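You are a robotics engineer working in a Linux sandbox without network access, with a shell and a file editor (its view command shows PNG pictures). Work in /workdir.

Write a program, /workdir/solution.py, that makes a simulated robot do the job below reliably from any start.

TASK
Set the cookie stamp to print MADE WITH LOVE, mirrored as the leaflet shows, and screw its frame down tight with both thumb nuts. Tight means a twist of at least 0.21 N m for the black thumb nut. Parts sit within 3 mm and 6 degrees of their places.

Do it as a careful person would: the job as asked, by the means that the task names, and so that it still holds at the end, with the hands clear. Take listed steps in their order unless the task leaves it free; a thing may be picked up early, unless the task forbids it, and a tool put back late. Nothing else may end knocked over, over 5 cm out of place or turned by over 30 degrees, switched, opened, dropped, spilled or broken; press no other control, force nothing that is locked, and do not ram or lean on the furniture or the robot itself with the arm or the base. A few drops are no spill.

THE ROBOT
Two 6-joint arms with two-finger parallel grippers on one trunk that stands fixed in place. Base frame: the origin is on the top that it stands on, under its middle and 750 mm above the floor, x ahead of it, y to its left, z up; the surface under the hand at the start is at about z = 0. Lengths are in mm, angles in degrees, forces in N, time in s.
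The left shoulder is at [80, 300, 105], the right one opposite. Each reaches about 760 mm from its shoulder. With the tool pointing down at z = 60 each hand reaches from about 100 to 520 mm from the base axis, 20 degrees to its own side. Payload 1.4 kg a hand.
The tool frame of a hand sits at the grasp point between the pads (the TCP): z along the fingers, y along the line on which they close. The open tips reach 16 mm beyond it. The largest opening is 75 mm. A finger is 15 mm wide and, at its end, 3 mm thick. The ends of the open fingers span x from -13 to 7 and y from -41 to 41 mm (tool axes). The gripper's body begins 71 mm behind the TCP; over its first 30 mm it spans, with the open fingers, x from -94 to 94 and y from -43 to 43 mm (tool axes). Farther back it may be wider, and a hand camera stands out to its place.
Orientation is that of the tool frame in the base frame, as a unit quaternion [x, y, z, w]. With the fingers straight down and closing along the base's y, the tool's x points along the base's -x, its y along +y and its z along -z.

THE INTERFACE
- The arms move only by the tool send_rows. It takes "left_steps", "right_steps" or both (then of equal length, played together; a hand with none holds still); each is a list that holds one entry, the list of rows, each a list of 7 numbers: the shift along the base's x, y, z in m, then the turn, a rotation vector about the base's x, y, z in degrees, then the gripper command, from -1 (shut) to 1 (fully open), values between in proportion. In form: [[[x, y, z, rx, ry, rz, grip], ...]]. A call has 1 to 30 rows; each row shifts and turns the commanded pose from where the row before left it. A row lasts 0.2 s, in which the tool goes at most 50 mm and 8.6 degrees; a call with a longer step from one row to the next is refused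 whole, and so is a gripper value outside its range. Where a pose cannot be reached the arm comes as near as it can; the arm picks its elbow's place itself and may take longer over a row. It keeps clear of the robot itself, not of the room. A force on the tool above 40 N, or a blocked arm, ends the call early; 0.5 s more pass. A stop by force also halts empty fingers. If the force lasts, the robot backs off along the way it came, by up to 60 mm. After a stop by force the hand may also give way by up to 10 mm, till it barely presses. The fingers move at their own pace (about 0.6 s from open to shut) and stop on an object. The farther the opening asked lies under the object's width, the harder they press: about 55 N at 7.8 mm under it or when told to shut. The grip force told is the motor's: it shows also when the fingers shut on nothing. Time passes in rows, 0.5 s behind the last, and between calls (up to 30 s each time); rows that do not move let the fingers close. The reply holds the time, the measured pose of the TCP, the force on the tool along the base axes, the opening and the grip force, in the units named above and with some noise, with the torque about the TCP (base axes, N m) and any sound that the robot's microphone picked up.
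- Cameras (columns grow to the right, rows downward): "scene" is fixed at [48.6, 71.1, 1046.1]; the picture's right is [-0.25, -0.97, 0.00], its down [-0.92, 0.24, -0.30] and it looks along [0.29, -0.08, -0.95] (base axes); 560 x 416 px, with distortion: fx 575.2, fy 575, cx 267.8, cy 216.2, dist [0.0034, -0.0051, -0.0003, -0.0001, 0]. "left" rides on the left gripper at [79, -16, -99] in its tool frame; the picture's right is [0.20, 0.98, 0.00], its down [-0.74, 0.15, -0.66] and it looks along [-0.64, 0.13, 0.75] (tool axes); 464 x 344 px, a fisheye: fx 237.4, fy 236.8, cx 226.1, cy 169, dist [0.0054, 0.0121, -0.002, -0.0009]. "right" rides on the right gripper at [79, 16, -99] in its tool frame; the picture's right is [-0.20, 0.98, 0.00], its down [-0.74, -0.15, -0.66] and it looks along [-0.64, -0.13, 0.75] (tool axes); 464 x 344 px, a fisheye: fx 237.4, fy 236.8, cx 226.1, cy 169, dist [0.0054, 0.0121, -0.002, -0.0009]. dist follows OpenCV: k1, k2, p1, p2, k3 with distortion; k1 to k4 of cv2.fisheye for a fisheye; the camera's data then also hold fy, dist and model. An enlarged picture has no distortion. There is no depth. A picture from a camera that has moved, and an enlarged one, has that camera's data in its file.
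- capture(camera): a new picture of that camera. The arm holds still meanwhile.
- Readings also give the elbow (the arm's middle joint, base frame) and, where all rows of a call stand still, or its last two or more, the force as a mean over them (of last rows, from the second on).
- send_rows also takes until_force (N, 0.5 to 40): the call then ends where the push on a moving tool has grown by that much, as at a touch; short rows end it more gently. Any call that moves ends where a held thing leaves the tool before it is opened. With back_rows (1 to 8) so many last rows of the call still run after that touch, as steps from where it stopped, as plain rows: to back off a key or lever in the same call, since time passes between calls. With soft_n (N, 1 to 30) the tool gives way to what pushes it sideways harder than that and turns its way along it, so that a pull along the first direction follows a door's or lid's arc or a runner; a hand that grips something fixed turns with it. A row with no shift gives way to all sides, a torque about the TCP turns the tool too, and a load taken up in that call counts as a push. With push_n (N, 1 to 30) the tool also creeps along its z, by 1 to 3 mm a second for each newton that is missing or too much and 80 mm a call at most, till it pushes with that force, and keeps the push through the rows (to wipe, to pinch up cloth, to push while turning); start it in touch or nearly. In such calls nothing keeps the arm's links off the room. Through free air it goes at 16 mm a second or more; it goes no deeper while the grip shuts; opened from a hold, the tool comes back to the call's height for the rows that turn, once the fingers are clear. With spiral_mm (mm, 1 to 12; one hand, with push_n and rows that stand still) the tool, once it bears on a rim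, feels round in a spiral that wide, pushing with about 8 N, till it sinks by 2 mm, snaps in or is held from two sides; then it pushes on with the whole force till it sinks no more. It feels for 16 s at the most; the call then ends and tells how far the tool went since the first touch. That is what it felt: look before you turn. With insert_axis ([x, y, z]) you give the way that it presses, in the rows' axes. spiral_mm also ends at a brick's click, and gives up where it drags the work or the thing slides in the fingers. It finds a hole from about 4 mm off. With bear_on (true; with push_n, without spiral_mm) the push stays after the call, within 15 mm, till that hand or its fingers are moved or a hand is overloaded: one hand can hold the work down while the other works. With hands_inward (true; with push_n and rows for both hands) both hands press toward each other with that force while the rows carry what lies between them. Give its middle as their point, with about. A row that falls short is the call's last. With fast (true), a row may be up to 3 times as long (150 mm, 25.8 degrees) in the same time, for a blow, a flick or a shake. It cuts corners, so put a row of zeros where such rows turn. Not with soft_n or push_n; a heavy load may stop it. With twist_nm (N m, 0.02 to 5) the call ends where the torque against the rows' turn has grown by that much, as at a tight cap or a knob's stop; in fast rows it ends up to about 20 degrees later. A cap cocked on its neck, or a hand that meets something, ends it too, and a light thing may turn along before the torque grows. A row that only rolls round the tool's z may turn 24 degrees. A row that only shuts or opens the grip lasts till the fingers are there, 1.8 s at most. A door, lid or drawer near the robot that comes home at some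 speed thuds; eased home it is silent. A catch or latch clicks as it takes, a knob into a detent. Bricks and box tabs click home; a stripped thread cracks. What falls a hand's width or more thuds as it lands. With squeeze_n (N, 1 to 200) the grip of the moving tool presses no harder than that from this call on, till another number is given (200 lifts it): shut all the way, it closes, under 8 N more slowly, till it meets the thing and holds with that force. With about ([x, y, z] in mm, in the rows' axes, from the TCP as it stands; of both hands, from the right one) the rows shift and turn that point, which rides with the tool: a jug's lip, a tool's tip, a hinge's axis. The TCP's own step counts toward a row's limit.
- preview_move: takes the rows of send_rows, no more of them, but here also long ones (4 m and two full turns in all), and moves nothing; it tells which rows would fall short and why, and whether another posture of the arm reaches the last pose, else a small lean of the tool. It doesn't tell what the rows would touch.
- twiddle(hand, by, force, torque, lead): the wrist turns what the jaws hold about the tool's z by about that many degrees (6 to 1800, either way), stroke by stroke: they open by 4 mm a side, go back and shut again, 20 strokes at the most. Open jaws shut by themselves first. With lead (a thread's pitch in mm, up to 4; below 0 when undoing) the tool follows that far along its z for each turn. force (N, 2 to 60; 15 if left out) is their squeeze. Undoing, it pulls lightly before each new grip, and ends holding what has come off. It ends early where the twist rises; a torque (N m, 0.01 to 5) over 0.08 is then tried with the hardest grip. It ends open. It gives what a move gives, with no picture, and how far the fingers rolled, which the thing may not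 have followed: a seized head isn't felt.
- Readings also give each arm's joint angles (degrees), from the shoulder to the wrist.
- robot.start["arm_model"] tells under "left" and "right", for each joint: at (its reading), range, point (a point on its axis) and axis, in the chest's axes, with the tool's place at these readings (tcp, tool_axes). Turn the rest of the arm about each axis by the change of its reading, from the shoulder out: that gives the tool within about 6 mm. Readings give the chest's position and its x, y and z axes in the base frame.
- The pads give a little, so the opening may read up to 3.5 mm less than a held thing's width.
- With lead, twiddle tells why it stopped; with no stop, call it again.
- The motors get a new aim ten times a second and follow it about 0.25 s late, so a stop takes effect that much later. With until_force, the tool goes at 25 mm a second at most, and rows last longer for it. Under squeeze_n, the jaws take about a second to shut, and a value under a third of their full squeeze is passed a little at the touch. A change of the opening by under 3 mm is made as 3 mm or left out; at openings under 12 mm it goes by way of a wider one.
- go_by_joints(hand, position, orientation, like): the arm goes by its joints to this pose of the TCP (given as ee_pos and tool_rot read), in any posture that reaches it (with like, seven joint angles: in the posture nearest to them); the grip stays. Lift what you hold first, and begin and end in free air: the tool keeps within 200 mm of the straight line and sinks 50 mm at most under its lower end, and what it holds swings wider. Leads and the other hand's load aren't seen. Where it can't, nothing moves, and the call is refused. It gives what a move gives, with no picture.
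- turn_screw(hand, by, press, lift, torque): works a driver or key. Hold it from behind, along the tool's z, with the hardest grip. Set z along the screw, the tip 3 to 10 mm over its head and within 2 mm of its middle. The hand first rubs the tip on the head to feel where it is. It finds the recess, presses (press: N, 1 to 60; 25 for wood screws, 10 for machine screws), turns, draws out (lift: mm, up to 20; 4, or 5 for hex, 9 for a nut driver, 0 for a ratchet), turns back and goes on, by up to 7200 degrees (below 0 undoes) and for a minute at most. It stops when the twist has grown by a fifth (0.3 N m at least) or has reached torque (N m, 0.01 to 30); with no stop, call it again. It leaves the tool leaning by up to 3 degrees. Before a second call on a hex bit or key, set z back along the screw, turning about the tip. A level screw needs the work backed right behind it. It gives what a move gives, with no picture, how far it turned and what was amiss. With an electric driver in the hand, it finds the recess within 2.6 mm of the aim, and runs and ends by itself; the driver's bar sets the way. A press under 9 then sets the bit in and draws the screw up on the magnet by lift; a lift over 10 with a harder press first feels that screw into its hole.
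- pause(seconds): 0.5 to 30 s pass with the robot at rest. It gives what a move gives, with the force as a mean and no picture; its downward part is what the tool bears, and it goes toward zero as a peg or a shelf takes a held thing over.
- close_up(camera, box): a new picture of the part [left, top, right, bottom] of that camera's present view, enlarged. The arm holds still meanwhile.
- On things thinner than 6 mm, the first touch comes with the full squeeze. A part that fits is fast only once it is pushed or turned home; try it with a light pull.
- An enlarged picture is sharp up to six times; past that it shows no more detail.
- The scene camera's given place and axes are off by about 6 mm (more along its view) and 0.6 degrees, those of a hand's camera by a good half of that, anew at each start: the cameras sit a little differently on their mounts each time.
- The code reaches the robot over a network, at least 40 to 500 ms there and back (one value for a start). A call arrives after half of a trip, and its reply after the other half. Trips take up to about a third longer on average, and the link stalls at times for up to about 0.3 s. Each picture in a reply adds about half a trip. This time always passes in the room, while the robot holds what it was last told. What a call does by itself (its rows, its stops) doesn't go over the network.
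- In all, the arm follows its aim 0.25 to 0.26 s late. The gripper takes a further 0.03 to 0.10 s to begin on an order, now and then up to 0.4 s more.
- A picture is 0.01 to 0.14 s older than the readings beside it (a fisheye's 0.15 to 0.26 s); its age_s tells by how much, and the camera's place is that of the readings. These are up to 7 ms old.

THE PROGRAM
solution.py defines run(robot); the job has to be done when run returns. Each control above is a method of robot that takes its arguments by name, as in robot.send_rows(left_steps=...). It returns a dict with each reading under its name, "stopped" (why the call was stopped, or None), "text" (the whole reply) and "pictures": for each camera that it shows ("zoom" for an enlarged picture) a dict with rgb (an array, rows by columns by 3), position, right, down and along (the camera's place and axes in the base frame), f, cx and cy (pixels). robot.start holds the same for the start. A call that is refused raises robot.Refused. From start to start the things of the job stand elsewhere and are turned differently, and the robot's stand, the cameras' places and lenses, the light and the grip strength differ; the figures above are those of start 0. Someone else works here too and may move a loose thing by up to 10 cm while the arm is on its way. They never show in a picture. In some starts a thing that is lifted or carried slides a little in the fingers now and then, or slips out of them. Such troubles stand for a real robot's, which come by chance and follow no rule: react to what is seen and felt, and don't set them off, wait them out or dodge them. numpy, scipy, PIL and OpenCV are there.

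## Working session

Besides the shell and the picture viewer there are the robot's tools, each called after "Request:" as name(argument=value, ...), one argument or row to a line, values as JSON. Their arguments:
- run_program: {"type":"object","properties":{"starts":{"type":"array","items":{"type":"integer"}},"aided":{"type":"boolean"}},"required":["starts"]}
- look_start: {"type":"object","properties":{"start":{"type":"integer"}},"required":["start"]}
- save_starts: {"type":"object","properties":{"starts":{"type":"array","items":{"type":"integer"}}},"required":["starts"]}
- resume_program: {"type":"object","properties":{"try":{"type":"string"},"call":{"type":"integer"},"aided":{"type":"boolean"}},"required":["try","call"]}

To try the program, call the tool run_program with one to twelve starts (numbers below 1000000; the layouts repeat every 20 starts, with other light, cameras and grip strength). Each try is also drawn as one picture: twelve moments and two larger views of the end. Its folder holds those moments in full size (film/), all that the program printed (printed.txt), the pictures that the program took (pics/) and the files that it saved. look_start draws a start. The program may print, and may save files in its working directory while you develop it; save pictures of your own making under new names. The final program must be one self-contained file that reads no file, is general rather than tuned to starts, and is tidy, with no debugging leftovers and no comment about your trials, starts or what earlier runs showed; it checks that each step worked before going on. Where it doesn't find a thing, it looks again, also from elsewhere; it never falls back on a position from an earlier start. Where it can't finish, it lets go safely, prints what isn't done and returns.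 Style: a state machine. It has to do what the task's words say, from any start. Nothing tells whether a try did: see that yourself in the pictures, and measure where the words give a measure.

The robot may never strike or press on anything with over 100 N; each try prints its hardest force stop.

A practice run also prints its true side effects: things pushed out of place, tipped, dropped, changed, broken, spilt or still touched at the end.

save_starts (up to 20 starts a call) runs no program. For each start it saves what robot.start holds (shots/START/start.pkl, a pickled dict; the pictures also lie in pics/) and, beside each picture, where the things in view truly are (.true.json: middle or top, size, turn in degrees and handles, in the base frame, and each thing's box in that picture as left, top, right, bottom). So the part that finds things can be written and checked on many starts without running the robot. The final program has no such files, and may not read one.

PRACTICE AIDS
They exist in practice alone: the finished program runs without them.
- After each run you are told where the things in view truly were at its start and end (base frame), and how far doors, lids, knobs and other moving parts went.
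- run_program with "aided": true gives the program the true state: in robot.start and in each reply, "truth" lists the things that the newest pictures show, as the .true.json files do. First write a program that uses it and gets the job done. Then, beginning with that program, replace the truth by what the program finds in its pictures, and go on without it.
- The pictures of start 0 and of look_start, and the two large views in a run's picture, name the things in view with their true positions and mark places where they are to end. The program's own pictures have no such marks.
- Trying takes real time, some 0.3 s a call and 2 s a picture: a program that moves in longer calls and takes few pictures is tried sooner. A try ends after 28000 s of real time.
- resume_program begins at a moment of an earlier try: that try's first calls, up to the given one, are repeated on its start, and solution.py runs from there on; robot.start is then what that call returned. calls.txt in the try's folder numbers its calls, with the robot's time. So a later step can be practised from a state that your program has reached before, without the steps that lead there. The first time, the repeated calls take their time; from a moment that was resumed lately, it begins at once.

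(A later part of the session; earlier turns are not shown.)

```bash
cd /workdir && cat src/30_vision.py
```

```text
# ----------------------------------------------------------------------------------------------
# Pictures, and fitting shapes to their edges
# ----------------------------------------------------------------------------------------------

COARSE, FINE = (5, 3.5, 2, 1.2, 0.7, 0.5), (2, 1.2, 0.7, 0.5)  # mm to search for edges, round by round


class View:
    """A picture with the pose of its camera and the things known to stand in the way."""

    def __init__(self, picture, camera, blockers=()):
        self.rgb = cv2.GaussianBlur(picture["rgb"].astype(np.float32), (0, 0), 0.7)
        self.camera = camera
        self.focal = np.array([picture["f"], picture.get("fy", picture["f"])], float)
        self.middle = np.array([picture["cx"], picture["cy"]], float)
        self.fisheye = np.array(picture["dist"][:4], float) if picture.get("model") == "fisheye" else None
        self.size = np.array(self.rgb.shape[1::-1])
        self.blockers = list(blockers)

    @property
    def eye(self):
        return self.camera[:3, 3]

    def project(self, points):
        local = (np.asarray(points, float) - self.eye) @ self.camera[:3, :3]
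        if self.fisheye is None:
            return local[..., :2] / np.maximum(local[..., 2:], 5.0) * self.focal + self.middle
        off_axis = norm(local[..., :2], axis=-1, keepdims=True) + 1e-9
        angle = np.minimum(np.arctan2(off_axis, local[..., 2:]), 1.5)
        angle = angle * np.polyval(np.r_[self.fisheye[::-1], 1], angle ** 2)
        return local[..., :2] / off_axis * angle * self.focal + self.middle

    def ray(self, pixel):
        flat = (np.asarray(pixel, float) - self.middle) / self.focal
        if self.fisheye is not None:
            flat = cv2.fisheye.undistortPoints(flat.reshape(1, 1, 2), np.eye(3), self.fisheye).ravel()
        return self.camera[:3, :3] @ np.r_[flat, 1] / norm(np.r_[flat, 1])

    def on_level(self, pixel, height):
        """Where the ray through a pixel meets the level plane at that height."""
        ray = self.ray(pixel)
        return self.eye + ray * (height - self.eye[2]) / min(ray[2], -1e-3)

    def scale(self, point):
        """Pixels for each mm at that point."""
        steps = self.project(point + np.vstack([np.zeros(3), self.camera[:3, :2].T]))
        return norm(steps[1:] - steps[0], axis=1).mean()

    def contains(self, pixels, border=0):
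        return np.all((pixels >= border) & (pixels <= self.size - 1 - border), axis=-1)

    def sample(self, image, pixels):
        pixels = pixels.astype(np.float32)
        return cv2.remap(image, pixels[..., 0], pixels[..., 1], cv2.INTER_LINEAR, borderMode=cv2.BORDER_REPLICATE)

    def masked(self, hulls):
        other = copy.copy(self)
        other.blockers = self.blockers + hulls
        return other

    def blocked(self, grow=1.0):
        """Mask of the pixels that the blockers hide, widened by so many mm."""
        mask = np.zeros(self.rgb.shape[:2], np.uint8)
        for points in self.blockers:
            hull = cv2.convexHull(np.round(self.project(points)).astype(np.int32))
            cv2.fillConvexPoly(mask, hull, 1)
            width = 2 * grow * self.focal[0] / norm(points.mean(axis=0) - self.eye)
            cv2.polylines(mask, [hull], True, 1, int(max(1, round(width))))
        return mask > 0

    def from_above(self, image, centre, half, step):
        """The image laid onto the level plane through centre, and where it is known."""
        ticks = np.arange(-half, half + step / 2, step)
        x, y = np.meshgrid(ticks, ticks)
        pixels = self.project(centre + np.stack([x, y, 0 * x], axis=-1))
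        clear = self.sample((~self.blocked(3.0) & (self.rgb.sum(axis=2) > 6)).astype(np.float32), pixels)
        return self.sample(image, pixels), self.contains(pixels, 2) & (clear > 0.99)

    def tint(self, weights):
        return self.rgb @ np.array(weights, np.float32)

    def share(self, weights):
        """A tint as a share of the brightness."""
        return self.tint(weights) / (self.rgb.sum(axis=2) + 20)


@dataclass
class Fit:
    pose: np.ndarray
    support: float  # share of the visible outline that lies on edges of the picture
    count: int  # points of the outline that were visible


def disc(radius):
    return cv2.getStructuringElement(cv2.MORPH_ELLIPSE, (2 * radius + 1, 2 * radius + 1))


def paint(view, parts, place):
    """Label picture of convex parts, later ones over earlier ones, and each part's outline."""
    labels = np.zeros(view.rgb.shape[:2], np.uint8)
    outlines = []
    for points, label in parts:
        pixels = np.clip(view.project(apply(place, points)), -5000, 5000)
        order = cv2.convexHull(pixels.astype(np.float32), returnPoints=False).ravel()
        cv2.fillConvexPoly(labels, np.round(pixels[order] * 16).astype(np.int32), label, shift=4)
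        outlines.append((points[order], label))
    return labels, outlines


def outline_points(view, parts, place, edges, hidden, spacing):
    """Points on the visible borders between labels, their outward normals and their kind."""
    labels, outlines = paint(view, parts, place)
    labels[hidden] = BLOCKED
    first = np.vstack([corners for corners, _ in outlines])
    second = np.vstack([np.roll(corners, -1, axis=0) for corners, _ in outlines])
    owner = np.concatenate([[label] * len(corners) for corners, label in outlines])
    ends = np.r_[0, np.cumsum(norm(second - first, axis=1))]
    marks = np.arange(spacing / 2, ends[-1], spacing)
    side = np.searchsorted(ends, marks) - 1
    along = (second - first)[side] / np.diff(ends)[side, None]
    points = first[side] + along * (marks - ends[side])[:, None]
    pixels = view.project(apply(place, points))
    tangents = view.project(apply(place, points + 0.1 * along)) - pixels
    normals = tangents[:, ::-1] * [1, -1] / (norm(tangents, axis=1, keepdims=True) + 1e-9)

    def label_at(offset):
        u, v = np.clip(np.round(pixels + offset * normals), 0, view.size - 1).astype(int).T
        return labels[v, u].astype(int)

    inner, outer, beyond = label_at(-1.5), label_at(1.8), label_at(3.0)
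    kind = np.full(len(points), -1)
    for index, (inside, outside) in enumerate(edges):
        kind[(owner[side] == inside) & (inner == inside) & (outer == outside) & (beyond == outside)] = index
    keep = (kind >= 0) & view.contains(pixels, 4)
    return points[keep], normals[keep], kind[keep]


def find_edges(view, pixels, normals, kind, edges, reach):
    """Offset in pixels of the best edge along each normal, and how clear that edge is."""
    step = max(0.5, reach / 16)
    offsets = np.arange(-math.ceil(reach / step) - 3, math.ceil(reach / step) + 4) * step
    across = pixels[:, None] + offsets[None, :, None] * normals[:, None]
    sideways = (normals[:, ::-1] * [1, -1])[:, None]
    colours = sum(view.sample(view.rgb, across + k * sideways) for k in (-1.5, 0, 1.5)) / 3
    fall = (colours[:, :-2] - colours[:, 2:]) / (2 * step)
    slope = norm(fall, axis=2) / 1.5
    for index, tint in enumerate(edges.values()):
        if tint is not None:
            slope[kind == index] = np.maximum(fall[kind == index] @ np.array(tint, np.float32), 0)
    offsets = offsets[1:-1]
    peaks = (slope[:, 1:-1] >= slope[:, :-2]) & (slope[:, 1:-1] >= slope[:, 2:])
    merit = np.sqrt(slope[:, 1:-1]) * peaks * np.exp(-0.5 * (offsets[1:-1] / reach) ** 2)
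    best = merit.argmax(axis=1) + 1
    rows = np.arange(len(best))
    near = np.abs(offsets - offsets[best, None]) <= max(2.0, 2 * step)
    mass = np.maximum(slope - 0.6 * slope[rows, best, None], 0) * near + 1e-9
    clarity = np.clip((slope[rows, best] - 1.2) / 3.0, 0, 1) * (merit[rows, best - 1] > 0)
    return (mass @ offsets) / mass.sum(axis=1), clarity


def fit_shape(views, shape, guess, sigma, reaches, prior=None, pivot=None):
    """Moves a shape till its outline lies on the edges of the pictures.

    sigma tells how freely it may stray from the prior pose: three shifts and three turns, in the
    base's axes or those of a pivot. reaches tells how many mm to search for edges in each round.
    """
    prior = guess if prior is None else prior
    place = guess.copy()
    hidden = [view.blocked() for view in views]
    local = pose(prior[:3, :3]) if pivot is None else inv(pivot) @ prior
    straying = np.kron(np.eye(2), local[:3, :3])
    straying[:3, 3:] = np.radians(np.cross(local[:3, 3], local[:3, :3].T).T)
    stiffness = straying.T @ np.diag(np.asarray(sigma, float) ** -2) @ straying
    support, count = 0.0, 0
    for reach in reaches:
        seen = []
        for view, mask in zip(views, hidden):
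            parts = shape.parts(apply(inv(place), view.eye))
            points, normals, kind = outline_points(view, parts, place, shape.edges, mask, shape.spacing)
            if len(points) < 6:
                continue
            world = apply(place, points)
            pixels = view.project(world)
            pixel_reach = max(2.0, reach * view.scale(np.median(world, axis=0)))
            offsets, clarity = find_edges(view, pixels, normals, kind, shape.edges, pixel_reach)
            jacobian = np.stack([np.sum((view.project(apply(place @ displacement(nudge), points)) - pixels)
                                        * normals, axis=1) / 0.05 for nudge in np.eye(6) * 0.05], axis=1)
            tolerance = max(0.9, 0.13 * view.scale(np.median(world, axis=0)))
            seen.append((jacobian, offsets, clarity, np.full(len(points), pixel_reach), np.full(len(points), tolerance)))
        if not seen:
            return Fit(place, 0.0, 0)
        jacobian, offsets, clarity, pixel_reach, tolerance = (np.concatenate(x) for x in zip(*seen))
        strayed = difference(prior, place)
        change = np.zeros(6)
        for narrow in (1.0, 0.6, 0.4, 0.25, 0.2):
            width = np.maximum(pixel_reach * narrow, tolerance)
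            weight = clarity / (1 + ((offsets - jacobian @ change) / width) ** 2) ** 2
            weight *= min(1.0, 60 / len(offsets)) / (0.5 * width) ** 2
            change = np.linalg.solve(jacobian.T @ (jacobian * weight[:, None]) + stiffness,
                                     jacobian.T @ (offsets * weight) - stiffness @ strayed)
        place = place @ displacement(change)
        on_edge = (np.abs(offsets - jacobian @ change) < 1.5 * tolerance) & (clarity > 0.3)
        support, count = float(on_edge.mean()), len(offsets)
    return Fit(place, support, count)


def best_fit(views, shape, guesses, sigma, reaches, good_enough=1.0, **options):
    """The best supported of the fits from several guesses."""
    best = Fit(np.eye(4), -1.0, 0)
    for guess in guesses:
        fit = fit_shape(views, shape, guess, sigma, reaches, **options)
        best = max(best, fit, key=lambda each: each.support * min(1.0, each.count / 30))
        if best.support >= good_enough:
            break
    return best


def refit(view, shape, place, play, guesses, freedom, pivot=None):
    """The fit that keeps close to a pose, unless a free one from the guesses is clearly better."""
    steady = fit_shape([view], shape, place, play, FINE, pivot=pivot)
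    if steady.support > 0.68 and steady.count > 30:
        return steady
    free = best_fit([view], shape, guesses, freedom, COARSE, 0.75, pivot=pivot)
    return free if free.support > steady.support + 0.22 or steady.count < 25 else steady


def search_flat(views, polygons, centre, half, count=3):
    """Likely level poses of a flat figure that looks the same when turned half round.

    The pictures are laid onto the level plane through centre, and the figure's sides are matched
    with the edges of the same direction there.
    """
    step = 2.0
    strength, known = 0, 0
    for view in views:
        plan, valid = view.from_above(np.log(view.rgb + 25), centre, half, step / 2)
        gx, gy = (cv2.Sobel(plan, cv2.CV_32F, *order, scale=1 / 8) for order in ((1, 0), (0, 1)))
        doubled = ((gx + 1j * gy) ** 2).sum(axis=2)
        doubled = doubled / (np.abs(doubled) + 0.04 ** 2)
        valid = cv2.erode(valid.astype(np.uint8), np.ones((5, 5), np.uint8))
        strength, known = strength + doubled * valid, known + valid
    strength = strength / np.maximum(known, 1)
    channels = [cv2.GaussianBlur(part.astype(np.float32), (0, 0), 1.2)[::2, ::2].copy()
                for part in (strength.real, strength.imag)]
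    sides = [(a, b) for polygon in polygons for a, b in zip(polygon, np.roll(polygon, -1, axis=0))]
    points = np.vstack([np.linspace(a, b, int(norm(b - a)) + 1) for a, b in sides])
    angles = np.concatenate([[bearing(b - a) + 90] * (int(norm(b - a)) + 1) for a, b in sides])
    radius = int(norm(points, axis=1).max() / step) + 1
    found = []
    for yaw in range(-180, 0, 2):
        u, v = np.round(points @ spin(yaw)[:2, :2].T / step).astype(int).T + radius
        score = 0
        for channel, wave in zip(channels, (np.cos, np.sin)):
            kernel = np.zeros((2 * radius + 1, 2 * radius + 1), np.float32)
            np.add.at(kernel, (v, u), wave(np.radians(2 * (angles + yaw))) / len(points))
            score = score + cv2.filter2D(channel, -1, kernel, borderType=cv2.BORDER_CONSTANT)
        _, best, _, (u, v) = cv2.minMaxLoc(score)
        found.append((best, shift(*(centre + [u * step - half, v * step - half, 0])) @ spin(yaw)))
    chosen = []
    for _, place in sorted(found, key=lambda item: -item[0]):
        if all(apart(place, other) > 8 or abs(wrap(yaw_of(place) - yaw_of(other), 180)) > 8 for other in chosen):
            chosen.append(place)
    return chosen[:count]
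```

```bash
cd /workdir && cat src/40_kinematics.py src/45_room.py src/50_arm.py src/60_calibration.py
```

```text
# ----------------------------------------------------------------------------------------------
# Arm kinematics
# ----------------------------------------------------------------------------------------------


class Chain:
    """One arm as six angles: swing, shoulder, elbow, wrist pitch, wrist side lean and roll."""

    def __init__(self, start, side):
        model = start["arm_model"][side]
        chest = pose(np.array(start["chest axes"]).T, start["chest position"])
        used = [i for i, axis in enumerate(model["axis"]) if any(axis)]
        points = apply(chest, np.array(model["point"])[used])
        axes = np.array(model["axis"])[used] @ chest[:3, :3].T
        tool_axes = Rotation.from_matrix(np.array(model["tool_axes"]).T).as_matrix()
        self.start_tool = chest @ pose(tool_axes, model["tcp"])
        centre = points[5] + axes[5] * ((points[4] - points[5]) @ axes[5])
        self.foot = points[0][:2]
        self.shoulder = (norm(points[1][:2] - self.foot), points[1][2])
        self.links = (norm(points[2] - points[1]), norm(points[3] - points[2]), norm(centre - points[3]))
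        self.wrist = apply(inv(self.start_tool), centre)
        here = self.inverse(self.start_tool)
        ahead, left, up = heading(here[0]), heading(here[0] + 90), np.array([0, 0, 1])
        signs = np.sign(np.sum(axes * [up, left, left, left, ahead, -self.start_tool[:3, 2]], axis=1))
        travel = np.array(model["range"])[used] - np.array(model["at"])[used, None]
        self.low, self.high = np.sort(here[:, None] + signs[:, None] * travel, axis=1).T

    def forward(self, q):
        pitches = np.radians(np.cumsum(q[1:4]))
        out = self.shoulder[0] + np.cos(pitches) @ self.links
        height = self.shoulder[1] - np.sin(pitches) @ self.links
        hand = turn(0, sum(q[1:4]) - 90, 0) @ turn(q[4], 0, 0) @ spin(q[5]) @ DOWN
        return shift(*self.foot, 0) @ spin(q[0]) @ shift(out, 0, height) @ hand @ shift(*-self.wrist)

    def inverse(self, tool):
        """The angles that give this tool pose, or None if it lies too far away."""
        centre = apply(tool, self.wrist)
        dx, dy = centre[:2] - self.foot
        swing = math.atan2(dy, dx)
        c, s = math.cos(swing), math.sin(swing)
        local = np.array([[c, s, 0], [-s, c, 0], [0, 0, 1]]) @ tool[:3, :3]
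        pitch = math.atan2(-local[2, 2], local[0, 2])
        side = math.asin(max(-1.0, min(1.0, local[1, 2])))
        ahead = np.array([math.sin(pitch), 0, math.cos(pitch)])
        roll = math.atan2(-ahead @ local[:, 1], -ahead @ local[:, 0])
        upper, fore, hand = self.links
        out = math.hypot(dx, dy) - self.shoulder[0] - hand * math.cos(pitch)
        down = self.shoulder[1] - centre[2] - hand * math.sin(pitch)
        bend = (out * out + down * down - upper * upper - fore * fore) / (2 * upper * fore)
        if abs(bend) >= 1:
            return None
        elbow = math.acos(bend)
        shoulder = math.atan2(down, out) - math.atan2(fore * math.sin(elbow), upper + fore * bend)
        return np.degrees([swing, shoulder, elbow, pitch - shoulder - elbow, side, roll])

    def margin(self, q):
        """Degrees left to the nearest joint limit."""
        return min((q - self.low).min(), (self.high - q).min())


# ----------------------------------------------------------------------------------------------
# Keeping clear of things
# ----------------------------------------------------------------------------------------------


class Obstacles:
    """The table and some boxes, each given as a pose and its corner points in that pose's axes."""

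    def __init__(self, solids):
        middles = [place @ shift(*(points.min(axis=0) + points.max(axis=0)) / 2) for place, points in solids]
        self.places = np.array(middles).reshape(-1, 4, 4)
        self.halves = np.array([np.ptp(points, axis=0) / 2 for _, points in solids]).reshape(-1, 3)

    def clearance(self, points):
        """Least distance from the points to a box; below 0 where one is inside."""
        middle = points.mean(axis=0)
        near = (norm(self.places[:, :3, 3] - middle, axis=1) - norm(self.halves, axis=1)
                < norm(points - middle, axis=1).max() + 30)
        if not near.any():
            return 30.0
        places = self.places[near]
        beyond = np.abs((points[None] - places[:, None, :3, 3]) @ places[:, :3, :3]) - self.halves[near, None]
        return min(30.0, (norm(np.maximum(beyond, 0), axis=2) + np.minimum(beyond.max(axis=2), 0)).min())


def wires(corners, spacing):
    """Points along all the lines between the corners that lie on their hull."""
    pairs = {tuple(sorted(pair)) for face in ConvexHull(corners, qhull_options="QJ").simplices
             for pair in zip(face, np.roll(face, 1))}
    points = np.vstack([np.linspace(corners[a], corners[b], int(norm(corners[a] - corners[b]) / spacing) + 2)
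                        for a, b in pairs])
    return points[np.unique(np.round(points / spacing * 2), axis=0, return_index=True)[1]]


HAND_BODY = [prism(rectangle(54, 45, -40, 0), -101, -66), prism(rectangle(36, 36, -44, 0), -215, -101),
             prism(rectangle(15, 32, 86, 0), -122, -83)]


@cache
def hand_points(gap):
    """Points on the fingers, and points on the rest of the hand, in the tool's axes."""
    pieces = Fingers(gap).pieces
    fingers = [wires(piece, spacing) for piece, spacing in zip(pieces, (4, 4, 10, 10))]
    return np.vstack(fingers), np.vstack([wires(piece, 22) for piece in pieces[4:] + HAND_BODY])

# ----------------------------------------------------------------------------------------------
# Moving an arm and looking with its camera
# ----------------------------------------------------------------------------------------------


class Mishap(Exception):
    """A step did not work out. The state that took it looks again and decides how to go on."""


class Replan(Mishap):
    """All is well, but a closer look has shown that the plan won't do."""


class Stopped(Mishap):
    """A move ended early: at a force or a torque, or as the fingers lost their hold."""


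def camera_pose(picture):
    axes = Rotation.from_matrix(np.array([picture["right"], picture["down"], picture["along"]], float).T)
    return pose(axes.as_matrix(), picture["position"])


class Arm:
    """Poses are true ones, as the calibration has them; angles are as the motors read them."""

    STICTION = np.array([0.38, 1.2, 0.9, 0.76, 0.72, 0.66])  # how far the aim can stray from a joint at rest
    DRAG = np.array([0.3, 1.05, 0.85, 0.72, 0.68, 0.63])  # how far a joint trails its aim after a slide
    SLIDE = 0.8
    BACKLASH = np.array([0.12, 0.0, 0.0, 0.0, 0.12, 0.12])
    STIFFNESS = np.array([80.0, 80, 80, 10, 10, 10])  # N m for each radian that the aim lies ahead
    OPEN = 75
    TRAVEL_HEIGHT = 68.0  # of the lowest point of hand and load

    def __init__(self, robot, side):
        self.robot, self.side = robot, side
        self.chain = Chain(robot.start, side)
        self.lens = robot.start["pictures"][side]
        self.read_mount = inv(self.chain.start_tool) @ camera_pose(self.lens)
        self.mount = self.read_mount.copy()
        self.offsets, self.tool_offset = np.zeros(6), np.eye(4)
        self.angles = self.chain.inverse(self.chain.start_tool)
        self.told, self.doubt = self.chain.start_tool, 1.0  # the commanded pose, and how unsure it is
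        self.play = np.zeros(6)
        self.opening = self.gap = self.OPEN
        self.load = np.zeros((0, 3))
        self.reply = robot.start

    # Where the arm is and where it can go

    @property
    def tool(self):
        return self.tool_at(self.angles + self.play)

    @property
    def aim(self):
        angles = self.chain.inverse(self.told)
        return self.angles if angles is None else angles

    def tool_at(self, angles):
        return self.chain.forward(angles + self.offsets) @ self.tool_offset

    def angles_for(self, tool, spare=0.0):
        """The angles for a pose, or None unless they keep so many degrees to spare."""
        angles = self.chain.inverse(tool @ inv(self.tool_offset))
        if angles is None or self.chain.margin(angles - self.offsets) < spare + 1.0:
            return None
        return angles - self.offsets

    def leaning_out(self, tool):
        """The angles for a pose, with the tool leaning outward as far as the wrist needs it."""
        axis = heading(bearing(tool[:2, 3] - self.chain.foot) - 90)
        for lean in np.arange(0, 60, 0.5):
            angles = self.angles_for(pose((turn(*axis * lean) @ tool)[:3, :3], tool[:3, 3]))
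            if angles is not None:
                return angles
        raise Mishap(f"the {self.side} arm does not reach that far")

    def outline(self):
        return np.vstack([*hand_points(round(self.gap)), self.load])

    # Calls to the robot

    def call(self, control, **arguments):
        self.reply = reply = getattr(self.robot, control)(**arguments)
        self.gap = reply[f"{self.side}_finger_gap"]
        read = pose(Rotation.from_quat(reply[f"{self.side}_tool_rot"]).as_matrix(), reply[f"{self.side}_ee_pos"])
        angles = self.chain.inverse(read)
        self.play = np.clip(self.play + self.angles - angles, -self.BACKLASH, self.BACKLASH)
        self.angles = angles
        if reply["stopped"] or "out of reach" in reply["text"] or "push_n" in arguments:
            self.told, self.doubt = read, 30.0
        return reply

    def send(self, aims, **options):
        """Sends the rows that lead the motors' aim through these angles."""
        grip = float(np.clip(2 * self.opening / self.OPEN - 1, -1, 1))
        track = [self.aim]
        for aim in aims:
            aim = np.clip(aim, self.chain.low + 0.2, self.chain.high - 0.2)
            step = difference(self.chain.forward(track[-1]), self.chain.forward(aim))
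            count = math.ceil(max(norm(step[:3]) / 46, norm(step[3:]) / 8.2, 1))
            track.extend(np.linspace(track[-1], aim, count + 1)[1:])
        for first in range(1, len(track), 30):
            rows = [[*self.row_to(self.chain.forward(aim)), grip] for aim in track[first:first + 30]]
            reply = self.call("send_rows", **{f"{self.side}_steps": [rows]}, **options)
            if reply["stopped"]:
                raise Stopped(f"the {self.side} arm {reply['stopped'].split(';')[0]}")

    def row_to(self, wanted):
        """Moves the commanded pose on by a row, with just the digits that the robot keeps."""
        step = np.round((wanted[:3, 3] - self.told[:3, 3]) / 1000, 4)
        roll = np.round(rotation_vector(wanted @ inv(self.told)), 2)
        self.told = pose((turn(*roll) @ self.told)[:3, :3], self.told[:3, 3] + 1000 * step)
        return step.tolist() + roll.tolist()

    def leading(self, path):
        """Aims that lead the joints through these angles, ahead of them by their friction."""
        aims, lag, turned_at = [], np.clip(self.aim - self.angles, -self.DRAG, self.DRAG), self.angles
        for angles in path:
            moving = np.abs(angles - turned_at) > 0.1
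            lag = np.where(moving, np.sign(angles - turned_at) * self.DRAG, lag)
            turned_at = np.where(moving, angles, turned_at)
            if not aims:
                aims.append(self.angles + lag)
            aims.append(angles + lag)
        return aims

    def follow(self, path, rest=2, **options):
        aims = self.leading(path)
        self.send(aims + aims[-1:] * rest, **options)

    def grip(self, opening, squeeze=200):
        self.opening = opening
        self.send([self.aim] * 3, squeeze_n=squeeze)

    # Short moves

    def steps(self, start, goal, step):
        """Angles from start to goal, so many mm of the tool's way apart."""
        way = difference(self.tool_at(start), self.tool_at(goal))
        return list(np.linspace(start, goal, math.ceil(max(norm(way[:3]) / step, norm(way[3:]) / 6, 1)) + 1)[1:])

    def above(self, angles, rise):
        return self.leaning_out(raised(self.tool_at(angles), rise))

    def swung(self, angles, point, height):
        """The angles with only the shoulder turned, till a point of the tool is at that height."""
        angles = angles.copy()
        for _ in range(3):
            x, y, z = apply(self.tool_at(angles), point)
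            angles[1] += math.degrees((z - height) / (norm([x, y] - self.chain.foot) - self.chain.shoulder[0]))
        return angles

    def lift(self, rise):
        self.follow(self.steps(self.angles, self.above(self.angles, rise), 7))

    def ease(self):
        """Takes the aim back to where the joints are, so that they press no more."""
        self.send([self.angles])

    def touch_down(self, point, height):
        """Swings a point of the tool gently down toward that height."""
        self.follow(self.steps(self.angles, self.swung(self.angles, point, height), 2.5), rest=1)

    def straining(self, point, force, twist=0.0):
        """How far the aim has to lie ahead of the joints for a point of the tool to push and twist like this."""
        here, work = self.tool_at(self.angles), []
        for there in map(self.tool_at, self.angles + np.degrees(np.eye(6) / 1000)):
            work.append((apply(there, point) - apply(here, point)) @ force
                        + 1000 * math.radians(rotation_vector(there @ inv(here))[2]) * twist)
        return np.degrees(work / self.STIFFNESS)

    def press(self, point, height, force, stir):
        """Pushes a point of the tool straight down toward that height, and tells the height that it got to.

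        Stirring, with a light force to all sides in turn, frees a part that has caught on an edge.
        """
        way = min(0.0, height - apply(self.tool, point)[2])
        aims = self.leading(self.steps(self.angles, self.leaning_out(shift(0, 0, way) @ self.tool_at(self.angles)), 2.5))
        aims += [aims[-1] + self.straining(point, [0, 0, -share * force]) for share in (0.35, 0.7, 1)]
        stirred = [aims[-1] + self.straining(point, 0.35 * force * heading(angle), 0.15 * heading(1.5 * angle)[1])
                   for angle in range(0, 720 * stir, 45)]
        self.send(aims + stirred + aims[-1:] * 2)
        reached = apply(self.tool, point)[2]
        self.ease()
        return reached

    def settle(self, goal, rise):
        """Comes down to these angles from so many mm above them.

        The joints stick and slip in small moves, but end alike after a longer slide. So those that
        the way down hardly turns first back off and come again. What is still missing afterward
        tells where the aim really lies, and the next try is the better for it.
        """
        top = self.above(goal, rise)
        sliding = np.abs(goal - top) > self.SLIDE
        outward = np.where(np.abs(goal - self.chain.high) < 45, 1, -1)
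        sense = np.where(sliding, np.sign(goal - top), outward)
        goal, push = goal + sense * self.BACKLASH, sense * self.DRAG
        top = np.where(sliding, top, goal)
        ready = top + push * np.where(sliding, 0.6, 1)
        backed = np.where(sliding, ready, top - push - sense * self.SLIDE)
        self.send(self.leading(self.steps(self.angles, top, 10)) + [backed, backed, (backed + 3 * ready) / 4, ready, ready]
                  + [angles + push for angles in self.steps(top, goal, 6)] + [goal + push, goal + push, goal])
        miss = norm(difference(self.tool_at(goal), self.tool_at(self.angles))[:3])
        trust = self.doubt / (self.doubt + 1)
        plausible = min(1.0, 2.5 * math.sqrt(self.doubt + 1) / (miss + 0.01))
        self.told, self.doubt = self.chain.forward(goal + trust * plausible * (self.angles - goal)), trust + 0.5

    # Long moves

    def way_up(self, angles, outline):
        """Angles that take the hand from these straight up to the travelling height."""
        way, tool = [angles], self.tool_at(angles)
        while apply(self.tool_at(way[-1]), outline)[:, 2].min() < self.TRAVEL_HEIGHT:
            way.append(self.leaning_out(shift(0, 0, 12 * len(way)) @ tool))
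        return way

    def way_across(self, stations, outline):
        """Angles through the stations, with the shoulder lifted where the hand would sink."""
        way = []
        for a, b in zip(stations, stations[1:]):
            span = np.abs(b - a)
            count = math.ceil(max(span[:3].max() / (3.5 if len(self.load) else 5), span[3:].max() / 7.5, 1))
            for angles in np.linspace(a, b, count + 1)[1:]:
                for _ in range(3):
                    points = apply(self.tool_at(angles), outline)
                    lowest = points[points[:, 2].argmin()]
                    missing = max(0.0, self.TRAVEL_HEIGHT - lowest[2])
                    angles[1] -= math.degrees(missing / norm(lowest[:2] - self.chain.foot))
                way.append(angles)
        return way

    def travel(self, goal, tall):
        """Goes up, across and down to these angles, keeping clear of the tall obstacles."""
        outline = self.outline()
        up, down = self.way_up(self.angles, outline), self.way_up(goal, outline)[::-1]
        drawn_in = [np.r_[angles[0], -85, 85, 80, 0, angles[5]] for angles in (up[-1], down[0])]
        ends = min(tall.clearance(apply(self.tool_at(angles), outline)) for angles in (up[-1], down[0]))
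        for detour in ([], [np.mean(drawn_in, axis=0)], drawn_in):
            across = self.way_across([up[-1], *detour, down[0]], outline)
            if min(tall.clearance(apply(self.tool_at(angles), outline)) for angles in across) > min(15, ends - 2):
                break
        self.follow(up[1:] + across + down[1:], rest=3)
        self.doubt = max(self.doubt, 3.0)

    # Pictures

    def view_of(self, picture):
        tool = self.tool
        blockers = [apply(tool, piece) for piece in Fingers(self.gap).pieces + [prism(rectangle(58, 62, -36, 0), -90, -58)]]
        return View(picture, tool @ self.mount, blockers)

    def look(self, points=None):
        """A picture of all that the camera sees, or an enlarged one of these points."""
        if points is None:
            picture = self.robot.capture(camera=self.side)["pictures"][self.side]
        else:
            whole = View(self.lens, self.tool @ self.mount)
            pixels = np.clip(whole.project(points), 0, whole.size)
            half = np.maximum(np.ptp(pixels, axis=0) / 2, 36)
            middle = np.clip((pixels.min(axis=0) + pixels.max(axis=0)) / 2, half, whole.size - half)
            box = [int(x) for x in np.r_[middle - half, middle + half]]
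            picture = self.robot.close_up(camera=self.side, box=box)["pictures"]["zoom"]
        return self.view_of(picture)

    def viewpoints(self, point, distances, tall, slant=15):
        """Angles at which the camera sees a point from such distances, by slant off the tool's z."""
        eye, outline = self.mount[:3, 3], self.outline()
        outward = bearing(point[:2] - self.chain.foot)
        for distance in distances:
            target = eye * [1, 0, 1] + turn(0, -slant, 0)[:3, 2] * distance
            for azimuth in range(-105, 106, 35):
                for lean in (0, 12, 24, 36, 48):
                    axes = turn(*heading(outward - 90) * lean) @ spin(outward + azimuth) @ DOWN
                    tool = shift(*point) @ axes @ shift(*-target)
                    angles = self.angles_for(tool, 2)
                    if angles is not None:
                        points = apply(tool, outline)
                        if points[:, 2].min() > self.TRAVEL_HEIGHT - 10 and tall.clearance(points) > 25:
                            yield angles

# ----------------------------------------------------------------------------------------------
# Calibration: the fingertips tell where the camera sits, the block what the joints are off by
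# ----------------------------------------------------------------------------------------------

FINGERTIPS = np.array([[7, y, z] for y in (-48, 48) for z in (-8, 26)])


def find_mount(arm, views):
    """Fits the fingers to pictures whose cameras are given in the tool's axes."""
    guesses = [shift(0, y, z) for y in (0, -5, 5) for z in (-3, -10, 4)]
    best = best_fit(views, Fingers(arm.gap), guesses, [10] * 3 + [0.01] * 3, (6, 4, 2, 1, 0.5, 0.5), prior=np.eye(4))
    if best.support > 0.7:
        arm.mount = inv(best.pose) @ arm.read_mount
    return best.support > 0.7


def solve_offsets(sightings, mounts, block):
    """Corrects the arms so that all their sightings agree on one level block, and returns its pose.

    A sighting is an arm, its angles and the block's pose in the axes of its camera.
    """
    spread = np.r_[[2.5] * 6, [0.35] * 3, [1.5] * 3]
    tip = shift(7, 0, Fingers.TIP)

    def adopt(values):
        for (arm, mount), own in zip(mounts.items(), values[3:].reshape(-1, 12)):
            arm.offsets, arm.tool_offset = own[:6], shift(*own[9:])
            arm.mount = tip @ turn(*own[6:9]) @ inv(tip) @ mount
        return shift(*values[:2], Block.HEIGHT) @ spin(values[2])

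    def misfit(values):
        place = adopt(values)
        errors = [difference(place, arm.tool_at(angles) @ arm.mount @ seen) / [0.5, 0.5, 0.5, 0.15, 0.15, 0.15]
                  for arm, angles, seen in sightings]
        return np.r_[np.ravel(errors), (values[3:].reshape(-1, 12) / spread).ravel()]

    start = np.r_[block[:2, 3], yaw_of(block), np.zeros(12 * len(mounts))]
    rough = least_squares(misfit, start, max_nfev=6).x
    return adopt(least_squares(misfit, rough, loss="soft_l1", f_scale=2.0, max_nfev=8).x)


def spread_out(choices, count):
    """So many of these angles, as unlike each other as can be, in the order of their roll."""
    weighted = np.array(choices) * [2, 1, 1, 1, 1.5, 0.6]
    chosen = [int(np.argmin([abs(sum(angles[1:4]) - 90) + 0.1 * abs(angles[5]) for angles in choices]))]
    while len(chosen) < min(count, len(choices)):
        chosen.append(int(norm(weighted[:, None] - weighted[chosen], axis=2).min(axis=1).argmax()))
    return sorted((choices[i] for i in chosen), key=lambda angles: angles[5])
```

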